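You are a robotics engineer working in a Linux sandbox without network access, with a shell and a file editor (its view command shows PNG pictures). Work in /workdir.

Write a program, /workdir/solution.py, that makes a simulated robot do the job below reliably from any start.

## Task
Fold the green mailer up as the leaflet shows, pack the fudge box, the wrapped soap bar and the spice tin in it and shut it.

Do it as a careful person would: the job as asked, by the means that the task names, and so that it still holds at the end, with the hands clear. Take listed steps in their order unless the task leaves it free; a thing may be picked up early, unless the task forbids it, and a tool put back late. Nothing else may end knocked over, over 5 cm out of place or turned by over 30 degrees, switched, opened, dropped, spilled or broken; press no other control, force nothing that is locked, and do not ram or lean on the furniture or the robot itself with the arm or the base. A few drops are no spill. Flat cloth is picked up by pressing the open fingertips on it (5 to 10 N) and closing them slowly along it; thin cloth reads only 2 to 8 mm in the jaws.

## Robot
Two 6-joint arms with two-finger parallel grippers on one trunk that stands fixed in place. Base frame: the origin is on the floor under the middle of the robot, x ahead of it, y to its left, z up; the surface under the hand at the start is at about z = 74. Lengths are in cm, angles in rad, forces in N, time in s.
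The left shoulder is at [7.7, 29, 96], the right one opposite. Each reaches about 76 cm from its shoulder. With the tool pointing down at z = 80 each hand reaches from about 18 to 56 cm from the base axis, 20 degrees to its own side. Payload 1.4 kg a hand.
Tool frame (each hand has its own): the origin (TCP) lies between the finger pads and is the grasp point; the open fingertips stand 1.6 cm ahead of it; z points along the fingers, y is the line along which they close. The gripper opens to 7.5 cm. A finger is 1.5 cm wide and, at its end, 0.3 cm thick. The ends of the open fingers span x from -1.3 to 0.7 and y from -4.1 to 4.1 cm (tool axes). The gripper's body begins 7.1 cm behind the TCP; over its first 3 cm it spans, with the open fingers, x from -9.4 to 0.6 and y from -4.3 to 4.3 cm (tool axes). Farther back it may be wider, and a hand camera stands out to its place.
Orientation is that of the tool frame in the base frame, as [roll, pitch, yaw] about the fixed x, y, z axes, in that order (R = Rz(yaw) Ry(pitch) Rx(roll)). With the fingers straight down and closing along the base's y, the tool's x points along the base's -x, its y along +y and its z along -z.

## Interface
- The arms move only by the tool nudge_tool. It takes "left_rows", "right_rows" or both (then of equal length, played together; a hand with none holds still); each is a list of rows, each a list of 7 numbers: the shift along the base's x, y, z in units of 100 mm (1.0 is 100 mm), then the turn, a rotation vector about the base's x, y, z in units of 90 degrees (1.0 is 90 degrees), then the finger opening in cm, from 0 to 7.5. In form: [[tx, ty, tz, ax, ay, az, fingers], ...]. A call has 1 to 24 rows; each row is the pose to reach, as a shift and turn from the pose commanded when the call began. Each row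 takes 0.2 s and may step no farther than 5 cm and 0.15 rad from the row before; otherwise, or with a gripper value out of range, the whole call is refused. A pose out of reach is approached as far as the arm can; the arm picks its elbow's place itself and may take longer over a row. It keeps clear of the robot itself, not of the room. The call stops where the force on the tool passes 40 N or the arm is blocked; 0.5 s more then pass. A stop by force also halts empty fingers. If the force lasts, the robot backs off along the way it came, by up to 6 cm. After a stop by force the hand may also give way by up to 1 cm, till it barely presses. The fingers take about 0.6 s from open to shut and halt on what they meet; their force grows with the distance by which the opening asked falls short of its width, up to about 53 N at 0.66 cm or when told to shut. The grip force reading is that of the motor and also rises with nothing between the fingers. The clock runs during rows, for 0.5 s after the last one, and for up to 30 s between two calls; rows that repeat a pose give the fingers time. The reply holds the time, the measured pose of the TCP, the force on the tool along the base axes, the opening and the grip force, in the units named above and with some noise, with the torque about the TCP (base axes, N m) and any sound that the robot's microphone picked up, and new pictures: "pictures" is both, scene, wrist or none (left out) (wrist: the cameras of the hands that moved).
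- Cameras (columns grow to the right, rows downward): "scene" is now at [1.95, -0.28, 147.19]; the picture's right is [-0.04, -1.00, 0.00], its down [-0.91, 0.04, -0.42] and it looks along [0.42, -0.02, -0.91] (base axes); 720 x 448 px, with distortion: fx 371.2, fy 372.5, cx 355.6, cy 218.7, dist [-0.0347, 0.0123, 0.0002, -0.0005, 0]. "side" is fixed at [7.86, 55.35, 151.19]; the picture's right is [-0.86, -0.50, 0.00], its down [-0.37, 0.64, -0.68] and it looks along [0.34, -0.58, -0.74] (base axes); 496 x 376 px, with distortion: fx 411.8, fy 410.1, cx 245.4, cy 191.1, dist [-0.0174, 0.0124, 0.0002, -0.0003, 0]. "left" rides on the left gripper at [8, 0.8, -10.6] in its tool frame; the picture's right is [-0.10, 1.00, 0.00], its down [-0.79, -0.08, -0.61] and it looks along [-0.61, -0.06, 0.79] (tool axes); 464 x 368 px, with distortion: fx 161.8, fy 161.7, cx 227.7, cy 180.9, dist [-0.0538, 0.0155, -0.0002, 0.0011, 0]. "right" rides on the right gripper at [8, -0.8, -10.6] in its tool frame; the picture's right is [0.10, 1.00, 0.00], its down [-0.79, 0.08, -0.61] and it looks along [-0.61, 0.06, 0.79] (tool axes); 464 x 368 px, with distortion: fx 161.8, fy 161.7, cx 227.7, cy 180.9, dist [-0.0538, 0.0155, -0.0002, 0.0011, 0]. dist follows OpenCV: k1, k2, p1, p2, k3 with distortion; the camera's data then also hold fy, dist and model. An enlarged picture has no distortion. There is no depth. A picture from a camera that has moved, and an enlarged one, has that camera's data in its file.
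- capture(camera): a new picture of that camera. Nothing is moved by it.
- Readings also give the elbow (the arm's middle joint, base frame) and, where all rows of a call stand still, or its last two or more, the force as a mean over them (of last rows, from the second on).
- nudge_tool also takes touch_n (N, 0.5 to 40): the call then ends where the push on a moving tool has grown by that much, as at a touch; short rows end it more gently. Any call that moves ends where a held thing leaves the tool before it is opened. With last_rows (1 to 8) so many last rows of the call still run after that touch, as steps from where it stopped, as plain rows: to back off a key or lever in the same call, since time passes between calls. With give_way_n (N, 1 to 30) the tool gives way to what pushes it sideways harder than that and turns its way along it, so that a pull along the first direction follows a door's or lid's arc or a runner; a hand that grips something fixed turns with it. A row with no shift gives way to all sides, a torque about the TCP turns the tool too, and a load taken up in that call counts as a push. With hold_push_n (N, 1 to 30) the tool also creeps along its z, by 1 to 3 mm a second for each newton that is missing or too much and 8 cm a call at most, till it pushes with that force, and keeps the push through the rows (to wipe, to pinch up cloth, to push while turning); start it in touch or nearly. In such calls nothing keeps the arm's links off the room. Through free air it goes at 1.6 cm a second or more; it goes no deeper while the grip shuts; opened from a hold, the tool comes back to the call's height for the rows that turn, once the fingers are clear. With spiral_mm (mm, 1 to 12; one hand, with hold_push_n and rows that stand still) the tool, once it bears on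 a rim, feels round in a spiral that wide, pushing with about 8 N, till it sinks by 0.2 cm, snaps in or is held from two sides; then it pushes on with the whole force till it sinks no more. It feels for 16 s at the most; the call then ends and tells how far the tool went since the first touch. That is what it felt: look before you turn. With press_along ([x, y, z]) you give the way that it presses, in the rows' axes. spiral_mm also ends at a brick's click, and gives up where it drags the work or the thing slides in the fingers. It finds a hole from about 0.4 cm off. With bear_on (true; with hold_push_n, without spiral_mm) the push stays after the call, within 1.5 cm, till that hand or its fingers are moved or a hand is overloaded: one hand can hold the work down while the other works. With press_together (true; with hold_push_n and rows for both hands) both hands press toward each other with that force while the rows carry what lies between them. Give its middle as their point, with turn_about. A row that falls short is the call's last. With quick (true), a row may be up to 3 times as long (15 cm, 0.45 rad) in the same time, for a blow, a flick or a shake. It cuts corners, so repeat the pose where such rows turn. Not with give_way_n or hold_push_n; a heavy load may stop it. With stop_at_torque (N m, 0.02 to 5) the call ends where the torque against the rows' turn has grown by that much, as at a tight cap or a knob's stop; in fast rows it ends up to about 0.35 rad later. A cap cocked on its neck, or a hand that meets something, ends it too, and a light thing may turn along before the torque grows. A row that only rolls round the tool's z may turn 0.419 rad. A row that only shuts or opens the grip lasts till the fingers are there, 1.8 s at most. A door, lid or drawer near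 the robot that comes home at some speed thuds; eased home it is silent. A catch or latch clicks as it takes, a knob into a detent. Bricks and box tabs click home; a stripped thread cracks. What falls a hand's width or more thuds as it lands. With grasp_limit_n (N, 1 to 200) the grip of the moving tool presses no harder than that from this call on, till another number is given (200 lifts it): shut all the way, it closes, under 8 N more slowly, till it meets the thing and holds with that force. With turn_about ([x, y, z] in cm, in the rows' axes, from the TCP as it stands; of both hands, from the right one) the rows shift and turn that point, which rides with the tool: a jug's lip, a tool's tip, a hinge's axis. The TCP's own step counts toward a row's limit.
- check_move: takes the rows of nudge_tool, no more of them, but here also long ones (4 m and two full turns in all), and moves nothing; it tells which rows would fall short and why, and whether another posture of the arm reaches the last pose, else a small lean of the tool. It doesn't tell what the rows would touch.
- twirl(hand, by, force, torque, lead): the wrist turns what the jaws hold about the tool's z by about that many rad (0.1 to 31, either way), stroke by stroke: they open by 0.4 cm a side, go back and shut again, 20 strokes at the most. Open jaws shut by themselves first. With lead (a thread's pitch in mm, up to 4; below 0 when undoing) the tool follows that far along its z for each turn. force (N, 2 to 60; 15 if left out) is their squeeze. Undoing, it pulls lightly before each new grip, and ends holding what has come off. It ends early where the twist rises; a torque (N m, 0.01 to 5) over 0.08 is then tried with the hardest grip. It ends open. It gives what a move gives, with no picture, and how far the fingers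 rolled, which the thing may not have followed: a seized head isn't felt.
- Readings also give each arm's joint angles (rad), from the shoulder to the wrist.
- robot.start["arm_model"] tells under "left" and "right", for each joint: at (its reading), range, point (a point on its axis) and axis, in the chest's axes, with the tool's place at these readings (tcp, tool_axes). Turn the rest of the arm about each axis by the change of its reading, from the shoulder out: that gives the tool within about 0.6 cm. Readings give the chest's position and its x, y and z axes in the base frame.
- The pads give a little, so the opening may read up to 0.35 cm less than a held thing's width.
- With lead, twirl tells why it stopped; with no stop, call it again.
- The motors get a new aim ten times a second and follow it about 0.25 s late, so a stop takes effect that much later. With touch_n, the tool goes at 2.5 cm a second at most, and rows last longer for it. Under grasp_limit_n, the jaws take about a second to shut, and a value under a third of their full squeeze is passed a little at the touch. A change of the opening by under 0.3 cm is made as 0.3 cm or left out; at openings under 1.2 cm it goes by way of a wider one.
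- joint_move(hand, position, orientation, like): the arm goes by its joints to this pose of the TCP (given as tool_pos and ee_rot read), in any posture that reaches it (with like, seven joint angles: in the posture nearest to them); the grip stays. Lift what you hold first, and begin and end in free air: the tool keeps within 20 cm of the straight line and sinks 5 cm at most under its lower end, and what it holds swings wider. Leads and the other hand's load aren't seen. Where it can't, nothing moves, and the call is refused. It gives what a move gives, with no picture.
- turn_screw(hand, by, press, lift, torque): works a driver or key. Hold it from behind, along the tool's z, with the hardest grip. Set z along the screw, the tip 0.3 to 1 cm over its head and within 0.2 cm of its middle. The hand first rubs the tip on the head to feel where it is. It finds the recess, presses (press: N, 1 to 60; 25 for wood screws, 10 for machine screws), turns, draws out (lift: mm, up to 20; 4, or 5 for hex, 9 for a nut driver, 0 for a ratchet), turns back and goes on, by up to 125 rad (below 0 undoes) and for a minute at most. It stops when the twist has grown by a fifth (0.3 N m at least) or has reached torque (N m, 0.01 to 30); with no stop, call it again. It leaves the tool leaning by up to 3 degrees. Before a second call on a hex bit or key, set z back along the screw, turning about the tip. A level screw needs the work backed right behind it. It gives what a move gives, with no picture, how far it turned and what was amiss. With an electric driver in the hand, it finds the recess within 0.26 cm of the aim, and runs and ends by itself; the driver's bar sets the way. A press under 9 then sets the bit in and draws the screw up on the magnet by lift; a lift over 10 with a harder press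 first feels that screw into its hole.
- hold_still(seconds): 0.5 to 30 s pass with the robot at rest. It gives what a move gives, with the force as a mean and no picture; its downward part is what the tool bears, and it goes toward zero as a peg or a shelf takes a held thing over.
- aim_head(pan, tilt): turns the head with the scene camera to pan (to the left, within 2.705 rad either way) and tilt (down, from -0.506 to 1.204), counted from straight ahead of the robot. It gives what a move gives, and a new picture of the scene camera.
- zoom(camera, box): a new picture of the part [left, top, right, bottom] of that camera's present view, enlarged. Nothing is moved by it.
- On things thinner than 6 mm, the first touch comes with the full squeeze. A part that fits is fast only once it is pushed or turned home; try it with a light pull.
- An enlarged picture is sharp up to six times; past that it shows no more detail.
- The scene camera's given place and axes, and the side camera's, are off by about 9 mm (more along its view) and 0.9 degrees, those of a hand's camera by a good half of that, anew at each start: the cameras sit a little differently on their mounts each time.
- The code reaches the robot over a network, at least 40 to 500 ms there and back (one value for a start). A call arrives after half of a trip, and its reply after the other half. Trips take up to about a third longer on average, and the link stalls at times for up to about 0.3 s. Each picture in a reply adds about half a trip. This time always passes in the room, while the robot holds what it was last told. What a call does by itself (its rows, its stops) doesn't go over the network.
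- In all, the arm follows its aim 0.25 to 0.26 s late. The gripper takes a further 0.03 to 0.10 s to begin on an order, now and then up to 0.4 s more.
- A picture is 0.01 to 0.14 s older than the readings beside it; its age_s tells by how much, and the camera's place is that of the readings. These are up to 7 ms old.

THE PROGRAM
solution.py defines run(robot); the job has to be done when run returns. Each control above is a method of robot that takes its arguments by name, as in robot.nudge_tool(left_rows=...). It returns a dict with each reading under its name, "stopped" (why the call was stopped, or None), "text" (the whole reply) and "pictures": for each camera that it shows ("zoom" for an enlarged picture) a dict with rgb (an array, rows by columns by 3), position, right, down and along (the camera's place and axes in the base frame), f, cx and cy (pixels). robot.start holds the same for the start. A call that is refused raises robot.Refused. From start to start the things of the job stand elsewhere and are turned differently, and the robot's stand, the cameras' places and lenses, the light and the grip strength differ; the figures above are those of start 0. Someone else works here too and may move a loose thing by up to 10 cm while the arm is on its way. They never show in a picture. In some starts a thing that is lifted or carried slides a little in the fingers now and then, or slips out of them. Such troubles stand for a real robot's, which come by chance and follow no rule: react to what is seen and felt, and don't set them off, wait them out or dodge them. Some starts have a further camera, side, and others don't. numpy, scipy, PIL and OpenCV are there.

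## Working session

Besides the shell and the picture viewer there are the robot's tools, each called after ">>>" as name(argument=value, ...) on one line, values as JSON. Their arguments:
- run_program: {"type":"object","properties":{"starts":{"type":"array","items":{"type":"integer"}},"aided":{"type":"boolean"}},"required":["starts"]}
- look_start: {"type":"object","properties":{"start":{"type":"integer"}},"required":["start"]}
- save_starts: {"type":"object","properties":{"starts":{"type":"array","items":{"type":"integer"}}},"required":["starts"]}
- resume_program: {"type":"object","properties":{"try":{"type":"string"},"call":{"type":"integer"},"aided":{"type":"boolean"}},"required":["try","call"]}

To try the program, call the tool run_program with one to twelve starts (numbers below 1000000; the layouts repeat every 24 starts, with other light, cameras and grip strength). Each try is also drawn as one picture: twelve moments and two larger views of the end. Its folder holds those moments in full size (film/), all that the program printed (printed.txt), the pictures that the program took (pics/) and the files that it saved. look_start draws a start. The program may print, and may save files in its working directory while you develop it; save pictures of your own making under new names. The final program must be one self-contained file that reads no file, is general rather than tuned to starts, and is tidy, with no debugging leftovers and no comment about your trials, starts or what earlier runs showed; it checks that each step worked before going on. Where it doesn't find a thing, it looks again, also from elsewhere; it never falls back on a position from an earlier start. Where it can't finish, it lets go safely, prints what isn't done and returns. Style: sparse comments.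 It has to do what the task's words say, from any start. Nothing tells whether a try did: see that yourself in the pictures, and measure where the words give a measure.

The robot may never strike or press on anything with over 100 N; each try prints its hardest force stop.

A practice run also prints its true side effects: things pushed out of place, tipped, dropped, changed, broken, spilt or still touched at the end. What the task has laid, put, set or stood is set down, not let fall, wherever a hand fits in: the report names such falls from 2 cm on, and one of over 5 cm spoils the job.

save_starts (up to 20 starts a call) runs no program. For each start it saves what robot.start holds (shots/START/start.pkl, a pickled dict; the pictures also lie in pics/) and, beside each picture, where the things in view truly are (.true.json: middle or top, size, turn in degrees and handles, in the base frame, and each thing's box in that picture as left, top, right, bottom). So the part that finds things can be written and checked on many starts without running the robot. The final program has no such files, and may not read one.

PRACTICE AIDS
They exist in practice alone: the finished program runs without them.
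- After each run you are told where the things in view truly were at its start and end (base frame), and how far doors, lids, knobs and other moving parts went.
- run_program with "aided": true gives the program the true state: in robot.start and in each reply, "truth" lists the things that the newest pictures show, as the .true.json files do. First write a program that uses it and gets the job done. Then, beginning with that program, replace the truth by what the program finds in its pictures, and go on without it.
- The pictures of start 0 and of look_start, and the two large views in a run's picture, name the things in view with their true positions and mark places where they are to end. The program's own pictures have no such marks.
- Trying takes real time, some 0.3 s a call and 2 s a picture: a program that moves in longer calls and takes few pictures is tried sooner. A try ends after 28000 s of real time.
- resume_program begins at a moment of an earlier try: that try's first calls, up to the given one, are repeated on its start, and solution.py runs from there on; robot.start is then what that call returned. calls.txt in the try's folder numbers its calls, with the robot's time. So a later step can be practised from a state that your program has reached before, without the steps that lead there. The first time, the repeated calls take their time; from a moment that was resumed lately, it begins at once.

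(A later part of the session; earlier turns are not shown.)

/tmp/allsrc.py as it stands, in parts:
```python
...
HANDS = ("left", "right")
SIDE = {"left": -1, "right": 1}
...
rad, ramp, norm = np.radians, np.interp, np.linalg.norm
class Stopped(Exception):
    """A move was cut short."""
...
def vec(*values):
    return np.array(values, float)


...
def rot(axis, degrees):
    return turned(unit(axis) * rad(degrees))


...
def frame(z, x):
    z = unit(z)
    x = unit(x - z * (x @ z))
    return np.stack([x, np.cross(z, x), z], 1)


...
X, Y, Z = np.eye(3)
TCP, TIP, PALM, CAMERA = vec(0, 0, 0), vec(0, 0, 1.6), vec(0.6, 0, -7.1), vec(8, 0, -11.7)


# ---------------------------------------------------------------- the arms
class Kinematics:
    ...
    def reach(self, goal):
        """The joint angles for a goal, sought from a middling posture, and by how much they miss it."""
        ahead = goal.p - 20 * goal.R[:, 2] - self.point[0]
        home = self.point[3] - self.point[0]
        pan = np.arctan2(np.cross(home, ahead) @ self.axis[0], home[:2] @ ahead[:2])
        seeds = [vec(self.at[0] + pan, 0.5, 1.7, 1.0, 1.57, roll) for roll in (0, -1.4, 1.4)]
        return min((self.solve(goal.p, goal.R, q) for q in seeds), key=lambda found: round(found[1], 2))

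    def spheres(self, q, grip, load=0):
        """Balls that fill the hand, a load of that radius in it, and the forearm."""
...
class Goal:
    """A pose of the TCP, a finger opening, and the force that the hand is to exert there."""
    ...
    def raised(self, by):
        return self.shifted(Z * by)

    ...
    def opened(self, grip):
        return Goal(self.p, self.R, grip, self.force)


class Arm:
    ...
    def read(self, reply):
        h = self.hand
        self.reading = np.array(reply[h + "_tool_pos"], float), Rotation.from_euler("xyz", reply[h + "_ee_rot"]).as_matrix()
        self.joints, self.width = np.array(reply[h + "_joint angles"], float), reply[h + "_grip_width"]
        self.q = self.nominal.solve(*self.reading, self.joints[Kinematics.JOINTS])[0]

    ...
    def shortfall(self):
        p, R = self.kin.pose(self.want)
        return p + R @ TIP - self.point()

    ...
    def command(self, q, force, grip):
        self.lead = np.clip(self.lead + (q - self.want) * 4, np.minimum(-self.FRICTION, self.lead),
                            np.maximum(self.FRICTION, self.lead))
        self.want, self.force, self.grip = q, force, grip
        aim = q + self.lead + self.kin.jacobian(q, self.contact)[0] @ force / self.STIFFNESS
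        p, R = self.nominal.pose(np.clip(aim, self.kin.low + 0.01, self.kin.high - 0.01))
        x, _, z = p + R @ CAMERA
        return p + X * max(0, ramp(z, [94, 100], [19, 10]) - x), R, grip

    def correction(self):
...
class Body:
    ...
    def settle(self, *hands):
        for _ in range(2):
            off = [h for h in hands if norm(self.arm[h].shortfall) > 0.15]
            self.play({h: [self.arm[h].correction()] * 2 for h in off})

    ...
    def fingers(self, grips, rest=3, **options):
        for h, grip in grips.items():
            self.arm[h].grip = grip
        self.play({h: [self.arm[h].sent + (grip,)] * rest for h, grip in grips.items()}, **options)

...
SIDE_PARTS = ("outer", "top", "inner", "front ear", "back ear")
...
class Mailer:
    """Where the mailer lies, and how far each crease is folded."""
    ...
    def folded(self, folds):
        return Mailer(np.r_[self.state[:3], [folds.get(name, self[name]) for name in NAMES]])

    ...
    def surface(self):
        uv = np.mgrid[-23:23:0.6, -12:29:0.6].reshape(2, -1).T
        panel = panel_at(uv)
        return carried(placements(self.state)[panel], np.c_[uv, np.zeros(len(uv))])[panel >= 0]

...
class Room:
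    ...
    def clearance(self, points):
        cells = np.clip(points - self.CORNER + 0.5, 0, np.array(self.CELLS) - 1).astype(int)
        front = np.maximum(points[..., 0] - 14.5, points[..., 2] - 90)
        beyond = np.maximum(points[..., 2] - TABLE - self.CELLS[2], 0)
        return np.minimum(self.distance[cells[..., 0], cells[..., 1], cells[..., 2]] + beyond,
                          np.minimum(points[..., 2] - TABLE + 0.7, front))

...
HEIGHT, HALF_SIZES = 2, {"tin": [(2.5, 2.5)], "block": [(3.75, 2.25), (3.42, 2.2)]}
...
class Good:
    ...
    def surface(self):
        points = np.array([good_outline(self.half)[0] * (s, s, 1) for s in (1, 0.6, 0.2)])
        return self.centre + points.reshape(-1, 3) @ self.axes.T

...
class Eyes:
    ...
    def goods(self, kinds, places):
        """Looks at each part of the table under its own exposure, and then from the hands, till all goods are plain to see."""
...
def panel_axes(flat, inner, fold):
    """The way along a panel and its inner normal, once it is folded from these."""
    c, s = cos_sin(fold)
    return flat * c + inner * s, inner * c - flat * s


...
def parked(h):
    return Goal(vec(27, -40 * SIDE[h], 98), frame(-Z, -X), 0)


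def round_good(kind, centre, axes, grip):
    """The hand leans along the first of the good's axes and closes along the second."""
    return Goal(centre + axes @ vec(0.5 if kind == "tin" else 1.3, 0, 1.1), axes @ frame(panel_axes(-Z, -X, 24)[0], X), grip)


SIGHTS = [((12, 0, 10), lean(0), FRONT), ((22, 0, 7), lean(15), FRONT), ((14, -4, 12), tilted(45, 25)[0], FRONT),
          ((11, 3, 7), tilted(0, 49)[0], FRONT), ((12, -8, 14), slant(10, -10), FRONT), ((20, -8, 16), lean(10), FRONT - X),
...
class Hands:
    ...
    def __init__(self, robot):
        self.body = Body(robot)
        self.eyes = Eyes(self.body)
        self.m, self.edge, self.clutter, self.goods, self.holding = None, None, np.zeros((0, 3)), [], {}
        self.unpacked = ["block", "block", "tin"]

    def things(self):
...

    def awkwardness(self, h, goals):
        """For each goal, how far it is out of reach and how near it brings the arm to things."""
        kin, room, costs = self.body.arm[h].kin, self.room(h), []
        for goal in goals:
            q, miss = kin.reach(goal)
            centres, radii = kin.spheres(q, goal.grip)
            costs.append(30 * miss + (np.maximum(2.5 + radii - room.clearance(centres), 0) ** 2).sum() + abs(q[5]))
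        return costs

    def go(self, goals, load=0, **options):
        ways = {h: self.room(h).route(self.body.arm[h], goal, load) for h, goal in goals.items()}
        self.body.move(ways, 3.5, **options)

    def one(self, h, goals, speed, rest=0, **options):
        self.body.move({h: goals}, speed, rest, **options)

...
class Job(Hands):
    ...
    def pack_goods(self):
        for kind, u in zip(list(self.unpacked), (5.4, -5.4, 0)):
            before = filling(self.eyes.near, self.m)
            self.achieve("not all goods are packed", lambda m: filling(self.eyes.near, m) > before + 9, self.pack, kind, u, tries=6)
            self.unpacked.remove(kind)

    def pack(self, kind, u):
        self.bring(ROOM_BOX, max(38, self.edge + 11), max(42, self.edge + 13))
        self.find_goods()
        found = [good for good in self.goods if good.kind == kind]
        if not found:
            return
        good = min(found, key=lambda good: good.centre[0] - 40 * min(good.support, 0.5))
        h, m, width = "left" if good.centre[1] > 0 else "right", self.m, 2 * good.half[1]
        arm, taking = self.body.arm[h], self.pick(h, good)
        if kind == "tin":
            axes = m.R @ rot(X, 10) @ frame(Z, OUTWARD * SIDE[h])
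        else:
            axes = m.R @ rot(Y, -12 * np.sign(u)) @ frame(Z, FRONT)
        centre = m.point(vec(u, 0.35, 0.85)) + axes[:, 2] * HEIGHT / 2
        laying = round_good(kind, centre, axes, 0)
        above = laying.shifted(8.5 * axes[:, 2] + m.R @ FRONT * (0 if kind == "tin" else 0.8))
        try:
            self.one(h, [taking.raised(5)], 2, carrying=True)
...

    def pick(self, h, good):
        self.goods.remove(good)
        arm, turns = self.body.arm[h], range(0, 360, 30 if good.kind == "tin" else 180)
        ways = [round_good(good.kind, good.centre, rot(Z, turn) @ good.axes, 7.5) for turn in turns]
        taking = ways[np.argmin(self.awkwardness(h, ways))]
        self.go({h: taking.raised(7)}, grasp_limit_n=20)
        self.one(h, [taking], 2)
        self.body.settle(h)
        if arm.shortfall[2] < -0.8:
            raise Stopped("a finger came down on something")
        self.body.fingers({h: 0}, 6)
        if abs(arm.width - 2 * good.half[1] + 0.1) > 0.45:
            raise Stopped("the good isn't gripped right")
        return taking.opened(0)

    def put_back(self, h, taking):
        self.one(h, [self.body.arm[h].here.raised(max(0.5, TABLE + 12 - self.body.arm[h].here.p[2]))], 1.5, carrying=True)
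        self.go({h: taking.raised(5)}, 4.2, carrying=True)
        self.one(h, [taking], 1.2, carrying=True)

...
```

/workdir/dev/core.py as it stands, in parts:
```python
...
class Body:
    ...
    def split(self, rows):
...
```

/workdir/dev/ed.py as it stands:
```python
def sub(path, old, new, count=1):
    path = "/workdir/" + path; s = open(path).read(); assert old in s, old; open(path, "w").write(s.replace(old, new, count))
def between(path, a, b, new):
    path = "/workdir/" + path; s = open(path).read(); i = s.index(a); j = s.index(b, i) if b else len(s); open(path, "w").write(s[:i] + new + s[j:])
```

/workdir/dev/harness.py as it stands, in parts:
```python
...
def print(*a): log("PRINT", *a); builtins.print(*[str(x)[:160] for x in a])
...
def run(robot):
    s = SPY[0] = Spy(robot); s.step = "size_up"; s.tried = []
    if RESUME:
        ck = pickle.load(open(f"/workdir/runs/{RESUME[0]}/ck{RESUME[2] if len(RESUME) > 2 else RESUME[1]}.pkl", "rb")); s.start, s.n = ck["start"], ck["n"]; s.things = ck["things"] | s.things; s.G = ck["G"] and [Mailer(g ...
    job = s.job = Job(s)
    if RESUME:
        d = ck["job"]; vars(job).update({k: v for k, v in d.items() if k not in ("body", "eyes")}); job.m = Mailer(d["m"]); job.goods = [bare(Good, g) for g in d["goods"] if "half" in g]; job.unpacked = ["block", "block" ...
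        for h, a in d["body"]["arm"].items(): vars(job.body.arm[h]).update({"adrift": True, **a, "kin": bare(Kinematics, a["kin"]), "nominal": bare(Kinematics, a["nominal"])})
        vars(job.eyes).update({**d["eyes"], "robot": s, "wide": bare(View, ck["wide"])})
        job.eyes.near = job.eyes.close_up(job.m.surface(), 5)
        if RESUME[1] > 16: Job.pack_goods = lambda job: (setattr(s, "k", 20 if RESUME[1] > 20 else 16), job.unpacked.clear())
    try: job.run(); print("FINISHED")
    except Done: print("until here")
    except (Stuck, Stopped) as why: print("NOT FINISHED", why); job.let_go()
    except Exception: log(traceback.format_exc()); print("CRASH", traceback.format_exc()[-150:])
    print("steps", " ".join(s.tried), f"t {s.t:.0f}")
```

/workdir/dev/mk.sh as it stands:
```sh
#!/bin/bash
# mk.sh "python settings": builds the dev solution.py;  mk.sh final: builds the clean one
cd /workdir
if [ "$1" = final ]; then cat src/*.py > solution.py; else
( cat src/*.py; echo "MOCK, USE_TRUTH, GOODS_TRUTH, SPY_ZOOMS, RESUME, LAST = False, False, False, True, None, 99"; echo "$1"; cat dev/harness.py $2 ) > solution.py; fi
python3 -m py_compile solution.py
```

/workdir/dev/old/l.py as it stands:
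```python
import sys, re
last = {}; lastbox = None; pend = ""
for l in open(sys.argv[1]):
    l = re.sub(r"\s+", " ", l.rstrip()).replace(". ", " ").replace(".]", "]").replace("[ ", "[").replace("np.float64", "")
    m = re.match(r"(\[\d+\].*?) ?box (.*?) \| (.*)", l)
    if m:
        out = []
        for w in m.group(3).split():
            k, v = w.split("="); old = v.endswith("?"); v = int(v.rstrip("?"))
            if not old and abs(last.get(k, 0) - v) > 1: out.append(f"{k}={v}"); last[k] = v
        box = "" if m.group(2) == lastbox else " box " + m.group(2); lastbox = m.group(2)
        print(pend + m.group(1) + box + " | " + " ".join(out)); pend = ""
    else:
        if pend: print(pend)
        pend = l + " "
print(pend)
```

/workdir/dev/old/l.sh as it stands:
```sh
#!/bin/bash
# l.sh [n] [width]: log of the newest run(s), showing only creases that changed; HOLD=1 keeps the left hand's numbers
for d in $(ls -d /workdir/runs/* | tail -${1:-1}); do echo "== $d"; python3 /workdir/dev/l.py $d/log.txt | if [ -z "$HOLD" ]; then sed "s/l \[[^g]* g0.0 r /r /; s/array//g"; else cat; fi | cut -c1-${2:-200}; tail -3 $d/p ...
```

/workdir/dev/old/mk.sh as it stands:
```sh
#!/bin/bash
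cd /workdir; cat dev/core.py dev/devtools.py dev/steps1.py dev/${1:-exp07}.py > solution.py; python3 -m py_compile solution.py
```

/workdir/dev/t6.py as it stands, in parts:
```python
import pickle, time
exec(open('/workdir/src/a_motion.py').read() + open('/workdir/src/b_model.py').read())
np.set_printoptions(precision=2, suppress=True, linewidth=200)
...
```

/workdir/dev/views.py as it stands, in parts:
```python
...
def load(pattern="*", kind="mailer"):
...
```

```bash
cd /workdir; cat > /tmp/reach.py <<'E'
exec(open('/tmp/allsrc.py').read())
import pickle
st=pickle.load(open('shots/19/start.pkl','rb'))
kin=Kinematics(st['arm_model']['right'],np.array(st['chest position']))
xs=(18,21,24,27,30,40,50,54,57,60,63,66)
print('      ',xs)
for y in (-15,-24,-33,-42,-51):
  for yaw in (55,75,90,105,125):
    row=[]
    for x in xs:
        s=''
        for t in (0,180):
            g=round_good('block',vec(x,y,75),rot(Z,yaw+t),7.5)
            miss=max(kin.reach(g)[1],kin.reach(g.raised(7))[1]); cam=(g.p+g.R@CAMERA)[0]
            s+='.' if miss>0.3 else 'b' if cam<21 else 'IO'[t>0]
        row.append(s)
    print(y,f'{yaw:3d}',*row,sep='  ')
E
python3 /tmp/reach.py
```

```text
       (18, 21, 24, 27, 30, 40, 50, 54, 57, 60, 63, 66)
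-15   55  .b  .b  .b  .b  .O  .O  .O  .O  .O  .O  ..  ..
-15   75  .b  .b  .b  .O  .O  .O  .O  .O  .O  ..  ..  ..
-15   90  .b  .b  .O  .O  .O  .O  IO  .O  .O  ..  ..  ..
-15  105  .O  .O  .O  .O  IO  IO  IO  IO  ..  ..  ..  ..
-15  125  .O  bO  bO  bO  IO  IO  IO  I.  I.  ..  ..  ..
-24   55  ..  .b  .b  .b  .O  .O  .O  .O  .O  .O  ..  ..
-24   75  ..  .b  .b  .O  .O  .O  .O  .O  .O  .O  ..  ..
-24   90  .b  .b  .O  .O  IO  IO  IO  IO  .O  ..  ..  ..
-24  105  .O  bO  bO  IO  IO  IO  IO  IO  I.  ..  ..  ..
-24  125  bO  b.  b.  b.  I.  I.  I.  I.  I.  I.  ..  ..
-33   55  .b  .b  .b  .b  .O  .O  .O  .O  .O  .O  ..  ..
-33   75  Ib  Ib  Ib  IO  IO  IO  IO  IO  .O  ..  ..  ..
-33   90  b.  I.  IO  IO  IO  IO  IO  IO  IO  ..  ..  ..
-33  105  b.  b.  b.  I.  I.  I.  IO  IO  I.  I.  ..  ..
-33  125  ..  b.  b.  b.  I.  I.  I.  I.  I.  I.  ..  ..
-42   55  Ib  Ib  Ib  Ib  IO  IO  IO  .O  .O  ..  ..  ..
-42   75  I.  I.  I.  IO  IO  IO  IO  IO  ..  ..  ..  ..
-42   90  b.  I.  I.  I.  I.  I.  IO  I.  I.  ..  ..  ..
-42  105  b.  b.  b.  I.  I.  I.  I.  I.  I.  I.  ..  ..
-42  125  ..  b.  b.  b.  I.  I.  I.  I.  I.  I.  ..  ..
-51   55  I.  I.  Ib  Ib  IO  IO  IO  .O  ..  ..  ..  ..
-51   75  I.  I.  I.  I.  I.  IO  IO  I.  ..  ..  ..  ..
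-51   90  b.  I.  I.  I.  I.  I.  I.  I.  ..  ..  ..  ..
-51  105  b.  b.  b.  I.  I.  I.  I.  I.  I.  ..  ..  ..
-51  125  b.  b.  b.  b.  I.  I.  I.  I.  I.  I.  ..  ..
```

```bash
cd /workdir; ls runs | tail -40 | tr '\n' ' '; cat > /tmp/mv.py <<'E'
import pickle,glob,numpy as np
np.set_printoptions(precision=1,suppress=True)
for f in sorted(glob.glob('runs/09[5-9]*/views.pkl')+glob.glob('runs/10*/views.pkl')):
    last={}
    with open(f,'rb') as fh:
        while True:
            try: d=pickle.load(fh)
            except EOFError: break
            for n,(p,t) in (d.get('goods') or {}).items():
                if n in last and np.linalg.norm(p-last[n][0])>0.9 and abs(p[2]-75)<0.4 and abs(p[1])>12 and abs(last[n][0][2]-75)<0.4: print(f.split('/')[1],d.get('step'),n[:5],last[n][0][:2],round(last[n][1]%180),'->',p[:2],round(t%180))
                last[n]=(p,t)
E
python3 /tmp/mv.py
```

```text
083_start7 084_start7 085_start7 086_start7 087_start7 088_start7 089_start7 090_start7 091_start1 091_start14 091_start22 091_start3 092_start3 093_start3 094_start1 095_start26 095_start28 095_start29 095_start30 098_start204 098_start205 098_start210 098_start216 098_start221 098_start225 098_start230 098_start236 099_start29 100_start29 101_start29 102_start29 103_start1 103_start14 103_start17 103_start19 103_start28 103_start6 104_start17 105_start17 106_start19 095_start28 pack fudge [ 32.6 -26.8] 75 -> [ 30.7 -27.9] 89
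095_start29 fold_ears spice [50.4 20.1] 103 -> [49.8 17.3] 105
098_start204 open fudge [ 42.5 -34.9] 119 -> [ 42.  -27.2] 92
098_start210 open fudge [ 34.9 -40.2] 78 -> [ 29.5 -46.7] 80
103_start17 start_creases spice [32.2 22.2] 73 -> [30.3 22.6] 76
103_start19 start_creases spice [31.8 24.7] 105 -> [30.6 24.9] 102
103_start28 pack fudge [ 31.9 -26.2] 90 -> [ 36.  -14.7] 20
103_start28 pack spice [40.7 34.4] 105 -> [25.6 25.1] 131
103_start28 pack spice [25.6 25.1] 131 -> [27.5 17.2] 131
```

```bash
cd /workdir; cat dev/ed.py; grep -n "class Good" -A22 src/c_vision.py; cat dev/mock.py | head -70
```

```text
def sub(path, old, new, count=1):
    path = "/workdir/" + path; s = open(path).read(); assert old in s, old; open(path, "w").write(s.replace(old, new, count))
def between(path, a, b, new):
    path = "/workdir/" + path; s = open(path).read(); i = s.index(a); j = s.index(b, i) if b else len(s); open(path, "w").write(s[:i] + new + s[j:])
182:class Good:
183-    def __init__(self, kind, half, centre, axes, support=1.0):
184-        self.kind, self.half, self.centre, self.axes, self.support = kind, half, centre, axes, support
185-
186-    def surface(self):
187-        points = np.array([good_outline(self.half)[0] * (s, s, 1) for s in (1, 0.6, 0.2)])
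188-        return self.centre + points.reshape(-1, 3) @ self.axes.T
189-
190-    def overlaps(self, other):
191-        return norm((self.surface() - other.centre)[:, :2], axis=1).min() < 1.9
192-
193-
194-class Outlines:
195-    """Holds the outlines of goods against the crisp edges of a picture; shadows and wood grain are softer."""
196-    WAYS = 12
197-
198-    def __init__(self, view):
199-        self.view, self.red, logs = view, redness(view.image), np.log(view.image + 8)
200-        logs -= cv2.GaussianBlur(logs, (0, 0), 3)
201-        dx, dy = (cv2.Sobel(logs, cv2.CV_32F, *order) / 8 for order in ((1, 0), (0, 1)))
202-        grain = cv2.medianBlur(np.uint8(np.minimum(norm(np.dstack([dx, dy]), axis=-1) * 2000, 255)), 41) / 2000
203-        ways = [map(float, cos_sin(180 * k / self.WAYS)) for k in range(self.WAYS)]
204-        across = np.array([norm(dy * c - dx * s, axis=-1) - norm(dx * c + dy * s, axis=-1) for c, s in ways])
"""Kinematic dry run: python3 dev/mock.py layouts... ; prints reach, keep-out and clearance troubles."""
import sys, glob, json, pickle, os, time
src = "".join(open(f).read() for f in sorted(glob.glob("/workdir/src/*.py")))
exec(src + "\nMOCK, USE_TRUTH, GOODS_TRUTH, SPY_ZOOMS, RESUME, LAST = True, True, True, False, None, 99\n" + open("/workdir/dev/harness.py").read())
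os.chdir("/tmp")
class Mock:
    Refused = KeyError
    def __init__(s, n):
        s.start = pickle.load(open(f"/workdir/shots/{n}/start.pkl", "rb")); T = {}
        for f in sorted(glob.glob(f"/workdir/shots/{n}/pics/*.true.json")):
            d = json.load(open(f))
            for t in (d if isinstance(d, list) else d.get("things", d)): T.setdefault(t["name"], t)
        s.start["truth"] = list(T.values()); s.arm = {h: Arm(h, s.start) for h in HANDS}; s.t = 0; s.bad = {}
    def flag(s, what, value):
        key = (s.spy.k if "k" in vars(s.spy) else 0, s.spy.step, what); s.bad[key] = max(s.bad.get(key, -99), value)
    def nudge_tool(s, left_rows=None, right_rows=None, **k):
        rows = {h: r for h, r in (("left", left_rows), ("right", right_rows)) if r}; base = {h: s.arm[h].sent for h in rows}; job = s.spy.job
        assert len({len(r) for r in rows.values()}) == 1
        free = job.m and sys._getframe(5).f_code.co_name == "go"
        room = Room(np.r_[job.things(), job.m.surface()] if free else job.clutter) if job.m else None
        for i in range(len(next(iter(rows.values())))):
            for h, r in rows.items():
                a, r = s.arm[h], r[i]; p, R = base[h][0] + vec(*r[:3]) * 10, turned(vec(*r[3:6]) * np.pi / 2) @ base[h][1]
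                assert norm(p - a.sent[0]) < 5 and norm(rotvec(R @ a.sent[1].T)) < 0.15 and 0 <= r[6] <= 7.5
                a.sent = p, R; a.q, miss = a.kin.solve(p, R, a.q); a.width = r[6]
                if miss > 1.5: s.flag(h + " cmd miss", miss)
                cam = p + R @ vec(8, 0, -11.7)
                if cam[0] < 19 and cam[2] < 93: s.flag(h + " keepout", 19 - cam[0])
                if room:
                    c, rr = a.kin.spheres(a.q, a.width); keep = slice(None) if free else c[:, 2] > 79; gap = (room.clearance(c) - rr)[keep].min()
                    if gap < 0.3: s.flag(h + (" route" if free else " clutter/body"), -gap)
            (c1, r1), (c2, r2) = (a.kin.spheres(a.q, a.width) for a in s.arm.values())
            gap = (norm(c1[:, None] - c2, axis=-1) - r1[:, None] - r2).min()
            if gap < 4.2: s.flag("arms gap", -gap)
            s.t += 0.2
        s.t += 0.9; out = dict(stopped=None, text="heard: click" if s.spy.step == "roll_side" else "", t=s.t)
        for h, a in s.arm.items():
            b = job.body.arm[h]; p, R = b.nominal.pose(b.want)
            w = a.width if a.width > 0.3 else 4.6 if s.spy.step == "pack" else 0.2
            out.update({h + "_tool_pos": p, h + "_ee_rot": Rotation.from_matrix(R).as_euler("xyz"), h + "_joint angles": np.insert(b.want, 2, 0), h + "_grip_width": w})
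        return out
    def aim_head(s, **k): return dict(text="", pictures=s.start["pictures"])
    capture = aim_head
    def joint_move(s, **k): raise KeyError()
_path = Arm.path
def path(a, goal, speed):
    out = _path(a, goal, speed); p, R = a.kin.pose(out[-1, :6]); miss = norm(np.r_[p - goal.p, 20 * rotvec(R @ goal.R.T)])
    if miss > 0.3: R0.flag(a.hand + " IK miss", miss)
    return out
Arm.path = path
Eyes.gauge_head = lambda e, blank: blank
Eyes.sight = lambda e, h, blank: []
Eyes.wrist = lambda e, h: None
_spy = Spy.__init__
def spy(s, robot): _spy(s, robot); robot.spy = s; s.keep = set(s.fresh)
Spy.__init__ = spy
def truth(s, m): s.fresh = set(s.keep); s.derive(); s.fresh = set(); return m.at(*s.pose)
Spy.truth = truth
log = lambda *a: None
if os.environ.get("V"): log = builtins.print
for n in map(int, sys.argv[1:]):
    R0 = Mock(n); t0 = time.time(); builtins.print("layout", n); run(R0)
    for (k, step, what), v in R0.bad.items(): builtins.print(f"   {k} {step}: {what} {v:.1f}")
    builtins.print(f"   cpu {time.time() - t0:.0f}")
```

```bash
cd /workdir; cat > /tmp/e1.py <<'E'
exec(open('/workdir/dev/ed.py').read())
sub('src/a_motion.py', '''TCP, TIP, PALM, CAMERA = vec(0, 0, 0), vec(0, 0, 1.6), vec(0.6, 0, -7.1), vec(8, 0, -11.7)
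''', '''TCP, TIP, PALM, CAMERA = vec(0, 0, 0), vec(0, 0, 1.6), vec(0.6, 0, -7.1), vec(8, 0, -11.7)
HAND_CORNERS = vec((-9.4, -5, -9), (-9.4, 5, -9), (11, -4.4, -11.7), (11, 4.4, -11.7))
''')
sub('src/a_motion.py', '''        return p + X * max(0, ramp(z, [94, 100], [19, 10]) - x), R, grip
''', '''        return p + X * max(0, ramp(z, [94, 100], [ramp(abs(R[0, 1]), [0.7, 0.95], [19, 20.5]), 10]) - x), R, grip
''')
between('src/e_poses.py', 'def round_good(', 'SIGHTS =', '''def round_good(kind, centre, axes, grip, tilt=24):
    """The hand leans along the first of the good's axes and closes along the second."""
    return Goal(centre + axes @ vec(0.5 if kind == "tin" else tilt / 18.5, 0, 1.1), axes @ frame(panel_axes(-Z, -X, tilt)[0], X), grip)


def grips_on(good, askew):
    """The grips from which a good can be laid in the mailer, or those that just serve to shift it."""
    tilts, sways, skews = ((24, 5, -14), (0, -10, 10), (0, -15, 15)) if askew else ([24], [0], [0])
    turns = range(0, 360, 30) if good.kind == "tin" else [turn + skew for turn in (0, 180) for skew in skews]
    return [round_good(good.kind, good.centre + Z * abs(sway) / 20, rot(Z, turn) @ good.axes @ rot(X, sway), 7.5, tilt)
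            for sway in sways for tilt in tilts for turn in turns]


''')
between('src/f_job.py', '    def awkwardness(', '    def go(', '''    def hindrance(self, h, goal):
        """By how much the arm would fall short of a goal or meet the robot's front; a goal that failed once counts too."""
        miss = max(self.body.arm[h].kin.reach(goal.raised(z))[1] for z in (0, 7))
        failed = any(norm(goal.p - old.p) < 0.7 and norm(goal.R - old.R) < 0.15 for old in self.failed)
        return miss + max(0, 16.7 - (goal.p + HAND_CORNERS @ goal.R.T)[:, 0].min()) + failed

    def awkwardness(self, h, goals):
        """For each goal, how hard it is to get to and how near it brings the arm to things."""
        kin, room, costs = self.body.arm[h].kin, self.room(h), []
        for goal in goals:
            q = kin.reach(goal)[0]
            centres, radii = kin.spheres(q, goal.grip)
            costs.append(30 * self.hindrance(h, goal) + (np.maximum(2.5 + radii - room.clearance(centres), 0) ** 2).sum() + abs(q[5]))
        return np.array(costs)

    def handiest(self, h, goals):
        return goals[np.argmin(self.awkwardness(h, goals))]

''')
sub('src/f_job.py', '''        self.unpacked = ["block", "block", "tin"]
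''', '''        self.unpacked, self.failed = ["block", "block", "tin"], []
''')
sub('src/f_job.py', "self.pack, kind, u, tries=6)", "self.pack, kind, u, tries=8)")
sub('src/f_job.py', '''        arm, taking = self.body.arm[h], self.pick(h, good)
''', '''        self.goods.remove(good)
        arm, taking = self.body.arm[h], self.handiest(h, grips_on(good, False))
        if self.hindrance(h, taking) > 0.3:
            return self.shift_good(h, good)
        self.pick(h, taking)
        taking = taking.opened(0)
        if abs(arm.width - width + 0.1) > 0.45:
            raise Stopped("the good isn't gripped right")
''')
between('src/f_job.py', '    def pick(', '    def put_back(', '''    def pick(self, h, taking):
        self.failed.append(taking)
        self.go({h: taking.raised(7)}, grasp_limit_n=20)
        self.one(h, [taking], 2)
        self.body.settle(h)
        if self.body.arm[h].shortfall[2] < -0.8:
            raise Stopped("a finger came down on something")
        self.body.fingers({h: 0}, 6)
        if not 4 < self.body.arm[h].width < 6.3:
            raise Stopped("the good isn't in the fingers")
        self.failed.pop()

    def shift_good(self, h, good):
        """Sets a good that lies awkwardly down on a free spot where the hand gets at it well."""
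        taking, things = self.handiest(h, grips_on(good, True)), np.r_[self.things(), self.m.surface()][:, :2]
        spots = sorted((vec(x, -SIDE[h] * y, good.centre[2]) for x in range(30, 51, 2) for y in range(26, 43, 2)),
                       key=lambda spot: norm(spot - good.centre) + 6 * max(0, 8 - norm(things - spot[:2], axis=1).min()))
        turns = [rot(Z, way - np.degrees(np.arctan2(taking.R[1, 0], taking.R[0, 0]))) for way in (90, -90)]
        setting = self.handiest(h, [Goal(spot + R @ (taking.p - good.centre), R @ taking.R, 7.5) for spot in spots[:3] for R in turns])
        self.pick(h, taking)
        self.one(h, [taking.opened(0).raised(5)], 2, carrying=True)
        self.put_back(h, setting.opened(0))
        self.body.fingers({h: 6.5}, grasp_limit_n=200)
        self.one(h, [setting.opened(6.5).raised(7)], 2)

''')
sub('dev/harness.py', 'job.unpacked = ["block", "block", "tin"]', 'job.unpacked = ["block", "block", "tin"]; job.failed = []')
E
python3 /tmp/e1.py; cat src/*.py > /tmp/allsrc.py; cat > /tmp/reach2.py <<'E'
exec(open('/tmp/allsrc.py').read())
import pickle,time
st=pickle.load(open('shots/19/start.pkl','rb'))
class R: start=st
job=Job(R); job.m=Mailer([42,0,0]).folded({'front':88,'back':88,**{f'{h} {p}':89 for h in HANDS for p in SIDE_PARTS}})
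a=job.body.arm['left']; a.q=a.kin.reach(parked('left'))[0]
xs=(18,21,24,30,57,60,63,66)
print('      ',xs)
for y in (-22,-42):
  for yaw in (0,30,60,90,120,150):
    row=[]
    for x in xs:
        g=Good('block',HALF_SIZES['block'][0],vec(x,y,75),rot(Z,yaw)); t0=time.time()
        t=job.handiest('right',grips_on(g,False)); hh=job.hindrance('right',t)
        if hh<=0.3: row.append('  ok'); continue
        t=job.handiest('right',grips_on(g,True)); row.append(f"{job.hindrance('right',t):4.1f}"); dt=time.time()-t0
    print(y,f'{yaw:3d}',*row,f'{dt:.1f}s',sep='  ')
E
python3 /tmp/reach2.py
```

```text
       (18, 21, 24, 30, 57, 60, 63, 66)
-22    0   5.8   2.8   0.0   0.0    ok    ok    ok   0.0  3.2s
-22   30   4.9   1.9   0.0   0.0    ok    ok    ok   0.0  3.2s
-22   60   4.9   0.0   0.0    ok    ok    ok   0.0   0.0  3.2s
-22   90   2.2   0.0    ok    ok    ok   0.0   0.0   7.0  3.3s
-22  120   4.9   0.0    ok    ok    ok    ok   0.0   1.9  3.2s
-22  150   4.9   0.1   0.0   0.0    ok    ok    ok   0.0  3.1s
-42    0   5.8   2.8   0.0   0.0    ok    ok    ok   7.1  3.2s
-42   30   4.9   0.1   0.0   0.0    ok    ok   0.0   0.5  3.1s
-42   60   4.9   0.0    ok    ok    ok   0.0   0.0   0.5  3.1s
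-42   90   2.2   0.0    ok    ok    ok   0.0   0.0   7.6  3.1s
-42  120   4.9   0.0   0.0    ok    ok    ok   0.0   3.5  3.1s
-42  150   4.9   1.9   0.0   0.0    ok    ok    ok   6.6  3.2s
```

```bash
cd /workdir; dev/mk.sh "RESUME=('103_start19', 14)"; cat dev/l.sh dev/t.sh
```

```text
#!/bin/bash
# l.sh [run] : compact log
r=${1:-$(ls /workdir/runs | tail -1)}
sed -E 's/ (fudge|soap|spice)\[[^]]*\]t[0-9]+//g; s/; the commanded pose.*//; s/stopped in row [0-9]+ //; s/\[ +/[/g; s/  +/ /g' /workdir/runs/$r/log.txt | cut -c1-190
#!/bin/bash
# t.sh [run]: compact log of the tuck
/workdir/dev/l.sh $1 | sed -n '/== 2[0-9]/,$p' | grep -v "left the tool" | sed -E 's/left right front=88 back=88 //; s/ [lr]\[[^]]*\] d\[/ d[/g; s/ hinge\[/ H[/; s/ rear\[/ R[/; s/ front\[/ F[/' | cut -c1-150
```

>>> resume_program(try="103_start19", call=395, aided=true)

```text
start 19: the program ran to its end; ended at 1119 s after 148 calls; force stops 0; side effects: none; picture: runs/107_start19/film.png
truly, at the start (base frame, cm): green mailer middle [33.0, -4.0, 74.1], turned -139.0 degrees; fudge box middle [23.1, -40.1, 75.0], turned -81.0 degrees; green mailer inside top [33.3, -4.3, 74.3], turned -139.0 degrees; wrapped soap bar middle [40.0, -38.9, 75.0], turned -72.0 degrees; spice tin middle [32.2, 24.7, 75.0], turned -75.0 degrees; green mailer front wall middle [27.3, 2.6, 74.1], turned to 0.0 degrees (shut 90.0, open 0.0); green mailer right lid wing middle [36.1, -24.2, 74.1], turned to 0.0 degrees (shut 90.0, open 0.0); green mailer right back ear middle [29.6, -18.3, 74.1], turned to 0.0 degrees (shut 90.0, open 0.0); green mailer left front ear middle [36.4, 10.3, 74.1], turned to -0.0 degrees (shut 90.0, open 0.0); green mailer right front ear middle [18.3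, -5.4, 74.1], turned to -0.0 degrees (shut 90.0, open 0.0); green mailer right wall top middle [20.7, -14.7, 74.1], turned to 0.0 degrees (shut 90.0, open 0.0); green mailer right outer wall middle [23.3, -12.4, 74.1], turned to -0.0 degrees (shut 90.0, open 0.0); green mailer right inner wall middle [18.2, -16.8, 74.1], turned to 0.0 degrees (shut 90.0, open 0.0); green mailer left outer wall middle [42.8, 4.5, 74.1], turned to -0.0 degrees (shut 90.0, open 0.0); green mailer lid middle [44.3, -17.0, 74.1], turned to -0.0 degrees (shut 90.0, open 0.0); green mailer back wall middle [38.7, -10.6, 74.1], turned to -0.0 degrees (shut 90.0, open 0.0)
truly, at the end (base frame, cm): green mailer middle [40.3, -3.9, 74.1], turned -86.0 degrees; fudge box middle [40.6, -9.0, 75.3], turned 5.0 degrees; green mailer inside top [40.7, -3.8, 74.3], turned -86.0 degrees; wrapped soap bar middle [39.4, 1.2, 75.3], turned 8.0 degrees; spice tin middle [40.2, -4.1, 75.3], turned -105.0 degrees; green mailer right wall top middle [41.0, -13.3, 80.3], turned to 81.0 degrees (shut 90.0, open 0.0); green mailer right front ear middle [37.8, -13.6, 77.1], turned to 89.5 degrees (shut 90.0, open 0.0); green mailer right outer wall middle [41.0, -13.7, 77.2], turned to 89.6 degrees (shut 90.0, open 0.0); green mailer right inner wall middle [41.0, -13.0, 77.4], turned to 98.2 degrees (shut 90.0, open 0.0); green mailer right lid wing middle [41.0, -12.6, 77.8], turned to 89.0 degrees (shut 90.0, open 0.0); green mailer right back ear middle [44.1, -13.1, 77.0], turned to 89.5 degrees (shut 90.0, open 0.0); green mailer left wall top middle [39.6, 5.6, 80.3], turned to 78.9 degrees (shut 90.0, open 0.0); green mailer left front ear middle [36.4, 5.4, 77.1], turned to 89.5 degrees (shut 90.0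, open 0.0); napkin middle [57.2, -58.3, 76.7], its own corners [[61.1, -58.1, 74.6], [65.0, -64.4, 76.5], [48.7, -71.2, 74.6], [49.4, -46.4, 78.4]], 36% lying open; green mailer left outer wall middle [39.6, 6.0, 77.2], turned to 89.6 degrees (shut 90.0, open 0.0); green mailer front wall middle [34.6, -4.3, 77.2], turned to 89.2 degrees (shut 90.0, open 0.0)
truly, parts that move: green mailer front wall turns from 90 (shut) to 0 (open) degrees: 0 at the start, 0 to 155 on the way, 89.2 at the end; green mailer right lid wing turns from 90 (shut) to 0 (open) degrees: 0 at the start, -2.8 to 142.5 on the way, 89 at the end; green mailer right back ear turns from 90 (shut) to 0 (open) degrees: 0 at the start, -22.3 to 155 on the way, 89.5 at the end; green mailer left front ear turns from 90 (shut) to 0 (open) degrees: -0 at the start, -55 to 172 on the way, 89.5 at the end; green mailer right front ear turns from 90 (shut) to 0 (open) degrees: -0 at the start, -55 to 172 on the way, 89.5 at the end; green mailer right wall top turns from 90 (shut) to 0 (open) degrees: 0 at the start, -2.4 to 82.9 on the way, 81 at the end; green mailer right outer wall turns from 90 (shut) to 0 (open) degrees: -0 at the start, -2.6 to 102.5 on the way, 89.6 at the end; green mailer right inner wall turns from 90 (shut) to 0 (open) degrees: 0 at the start, 0 to 134.2 on the way, 98.2 at the end
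FINISHED
steps 14 14 15 16 18 19 20 20 21 t 1119
```

```bash
cd /workdir; dev/l.sh | grep -E "^==|LOOK|PRINT|GOODS|SIDE|slide|>>" | cut -c1-170; dev/t.sh | tail -42
```

```text
== 14 pack ('block', 5.4) call 396 t 797
GOODS 3 tin[30.5 24.8] s0.85 e0.1,0 block[23. -40.2] s0.75 e0.1,-1 block[39.9 -39. ] s0.74 e0.2,-1
LOOK[412] (41.8,-2.6,3) s0.78 left right front=88 back=88
== 14 pack ('block', 5.4) call 412 t 828
GOODS 3 tin[30.5 24.8] s0.84 e0.1,0 block[29.7 -42.1] s0.80 e0.1,0 block[39.9 -39.1] s0.74 e0.2,-2
 slide 0.2
LOOK[433] (41.9,-2.6,3) s0.78 left right front=88 back=88
== 15 pack ('block', -5.4) call 433 t 867
GOODS 2 tin[30.6 24.8] s0.83 e0.1,0 block[39.9 -39. ] s0.73 e0.2,-1
 slide -0.2
LOOK[453] (41.9,-2.6,3) s0.83 left right front=88 back=88
== 16 pack ('tin', 0) call 453 t 904
GOODS 1 tin[30.5 24.8] s0.84 e0.1,0
 slide 0.2
LOOK[472] (41.6,-2.5,4) s0.83 left right front=88 back=88
== 18 bend_wing ('left',) call 472 t 936
LOOK[482] (41.4,-2.7,5) s0.82 left right front=88 back=88 LW=68
== 19 bend_wing ('right',) call 482 t 964
LOOK[493] (41.2,-2.9,4) s0.81 left right front=88 back=88 LW=68 RW=68
== 20 bend_flap ('right',) call 493 t 998
LOOK[501] (41.4,-3.6,5) s0.79 left right front=88 back=88 lid=7 flap=42 LW=68 RW=68
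== 20 bend_flap ('right',) call 501 t 1023
LOOK[509] (41.4,-3.6,5) s0.77 left right front=88 back=88 flap=67 LW=68 RW=68
== 21 close_lid ('right',) call 509 t 1046
LOOK[517] (40.7,-3.7,5) s0.75 left right front=88 back=88 lid=50 flap=66 LW=88 RW=88 ERR LW:88/142
LOOK[522] (40.8,-3.7,6) s0.75 left right front=88 back=88 lid=46 flap=93 LW=88 RW=89 ERR flap:93/109 LW:88/142
LOOK[526] (40.8,-3.7,6) s0.71 left right front=88 back=88 lid=44 flap=93 LW=90 RW=88 ERR flap:93/119
 >>[527] (right hand): the held thing left the tool
LOOK[529] (40.7,-3.7,6) s0.70 left right front=88 back=88 lid=53 flap=66 LW=89 RW=88 ERR lid:53/61 flap:66/128
 >>[530] (right hand): the held thing left the tool
LOOK[532] (40.6,-3.7,6) s0.70 left right front=88 back=88 lid=70 flap=66 LW=88 RW=88 ERR flap:66/128
LOOK[540] (40.0,-3.8,5) s0.82 left right front=88 back=88 lid=95 flap=83 LW=89 RW=62 ERR RW:62/89
SIDE lid 92/91 flap 79/88
PRINT FINISHED
PRINT steps 14 14 15 16 18 19 20 20 21 t 1119
 [500] | H[5. 17.2] R[-17.2 22.3] F[-17.2 22.3]
LOOK[501] (41.4,-3.6,5) s0.79 lid=7 flap=42 LW=68 RW=68
== 20 bend_flap ('right',) call 501 t 1023
 [502] d[-0.3 0.3 0.9] g7.5 | H[4.9 17.2] R[3.3 24.1] F[-0.2 17.4]
 [503] d[-0.1 -0.2 -0.2] g7.5 | H[4.9 17.2] R[6.6 22.5] F[2.5 16.2]
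 [504] d[0.1 -0.2 -0.2] g0.2 | flap=44 H[4.9 17.2] R[2.9 19.6] F[2.8 19.4]
 [505] d[0.1 0. 0.1] g0.2 | base=15 lid=-3 flap=100 H[10.6 16.5] R[7.5 16.8] F[7.4 16.6]
 [506] d[0.1 -0. 0.1] g7.0 | base=11 flap=132 H[9.7 16.7] R[7.4 15.5] F[2.4 10.5]
 [507] d[0.1 0. 0.3] g7.0 | base=0 lid=2 flap=67 H[5.5 17.2] R[0.6 22.2] F[-4.4 17.3]
 [508] | H[5.5 17.2] R[-17.7 22.6] F[-17.7 22.6]
LOOK[509] (41.4,-3.6,5) s0.77 flap=67 LW=68 RW=68
== 21 close_lid ('right',) call 509 t 1046
 [510] d[-0.1 -0. 0.2] g4.5 d[0. 0.1 -0.1] g4.6 | 
 [511] d[0.1 0.5 0.1] g4.5 d[0.1 0.6 0.4] g4.6 | 
 [512] d[-0. -0. 0.2] g4.5 d[0.1 -0.3 0.1] g4.6 | 
 [513] d[0. -0.3 -0.1] g4.5 d[0. -0. -0.1] g4.6 | 
 [514] d[-0.7 -0.4 0.4] g2.1 d[-0.8 -0.2 0.4] g2.1 | LW=137 RW=139 H[5.3 17.2] R[3.6 12.6] F[5.8 12.6]
 [515] d[-0.5 -0.1 0.6] g2.1 d[-0.5 0.2 0.4] g2.1 | box(40.6,-3.7,4) lid=47 LW=142 RW=142
 [516] d[-0.3 -0.3 -0.1] g3.6 | RW=88 H[-3.2 13.7] R[-1.5 9.9] F[0.8 12.7]
LOOK[517] (40.7,-3.7,5) s0.75 lid=50 flap=66 LW=88 RW=88 ERR LW:88/142
 [519] d[0.2 0. 0.1] g7.5 | H[-2.5 13.7] R[0.2 17.2] F[-7.1 15.9]
 [520] d[-0.3 0.3 0.2] g7.5 | H[-2.5 13.7] R[0.7 13.2] F[-6.7 12. ]
 [521] d[-0.1 0.1 -0.3] g5.9 d[-0.3 0.1 0.6] g2.1 | box(40.8,-3.8,6) flap=109 H[-2.6 13.5] R[2.1 10. ] F[-3.8 10. ]
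LOOK[522] (40.8,-3.7,6) s0.75 lid=46 flap=93 LW=88 RW=89 ERR flap:93/109 LW:88/142
 [523] d[0. 0.3 -0.4] g5.9 | flap=113 H[-2.8 13.3] R[2.1 9.6] F[-3.8 9.7]
 [524] d[0.1 0.2 0.2] g3.6 | LW=88 H[-2.8 13.3] R[2.2 9.6] F[-3.8 9.6]
 [525] d[0.1 0.1 -0.4] g5.7 | lid=51 flap=119 H[-3.1 13. ] R[2.1 9.4] F[-3.6 9.3]
LOOK[526] (40.8,-3.7,6) s0.71 lid=44 flap=93 LW=90 RW=88 ERR flap:93/119
 [528] d[0.1 -0.3 0.1] g5.0 | lid=61 flap=128 H[-4.2 11.4] R[1.4 8.8] F[-3.5 7.6]
LOOK[529] (40.7,-3.7,6) s0.70 lid=53 flap=66 LW=89 RW=88 ERR lid:53/61 flap:66/128
 [531] d[0.1 -0.3 -0. ] g4.5 | lid=68 H[-4.9 10. ] R[0.3 8.4] F[-3.8 6.3]
LOOK[532] (40.6,-3.7,6) s0.70 lid=70 flap=66 LW=88 RW=88 ERR flap:66/128
 [533] d[0. -0.7 -0. ] g5.1 | box(40.5,-3.8,5) lid=72 flap=118 H[-5.1 9.4] R[0.3 7.8] F[-4.6 6.6]
 [534] d[0.1 -1.2 0.2] g7.5 | lid=78 flap=99 H[-5.4 8.3] R[0.4 7.2] F[-7. 6.5]
 [535] d[-0.1 -1.2 0.2] g7.5 | box(40.0,-3.9,4) lid=91 flap=88 H[-6. 5.8] R[-0.1 6. ] F[-7.6 6. ]
 [536] d[-0.3 -0.4 0.2] g7.5 | H[-6. 5.8] R[-0.5 20.3] F[-8. 20.2]
 [537] | H[-6. 5.8] R[-17.8 22.4] F[-17.8 22.4]
LOOK[540] (40.0,-3.8,5) s0.82 lid=95 flap=83 LW=89 RW=62 ERR RW:62/89
 [541] d[-0.3 -0.1 0.2] g0.0 | H[-5.4 5.8] R[0.1 18.8] F[0.1 18.8]
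SIDE lid 92/91 flap 79/88
PRINT FINISHED
PRINT steps 14 14 15 16 18 19 20 20 21 t 1119
```

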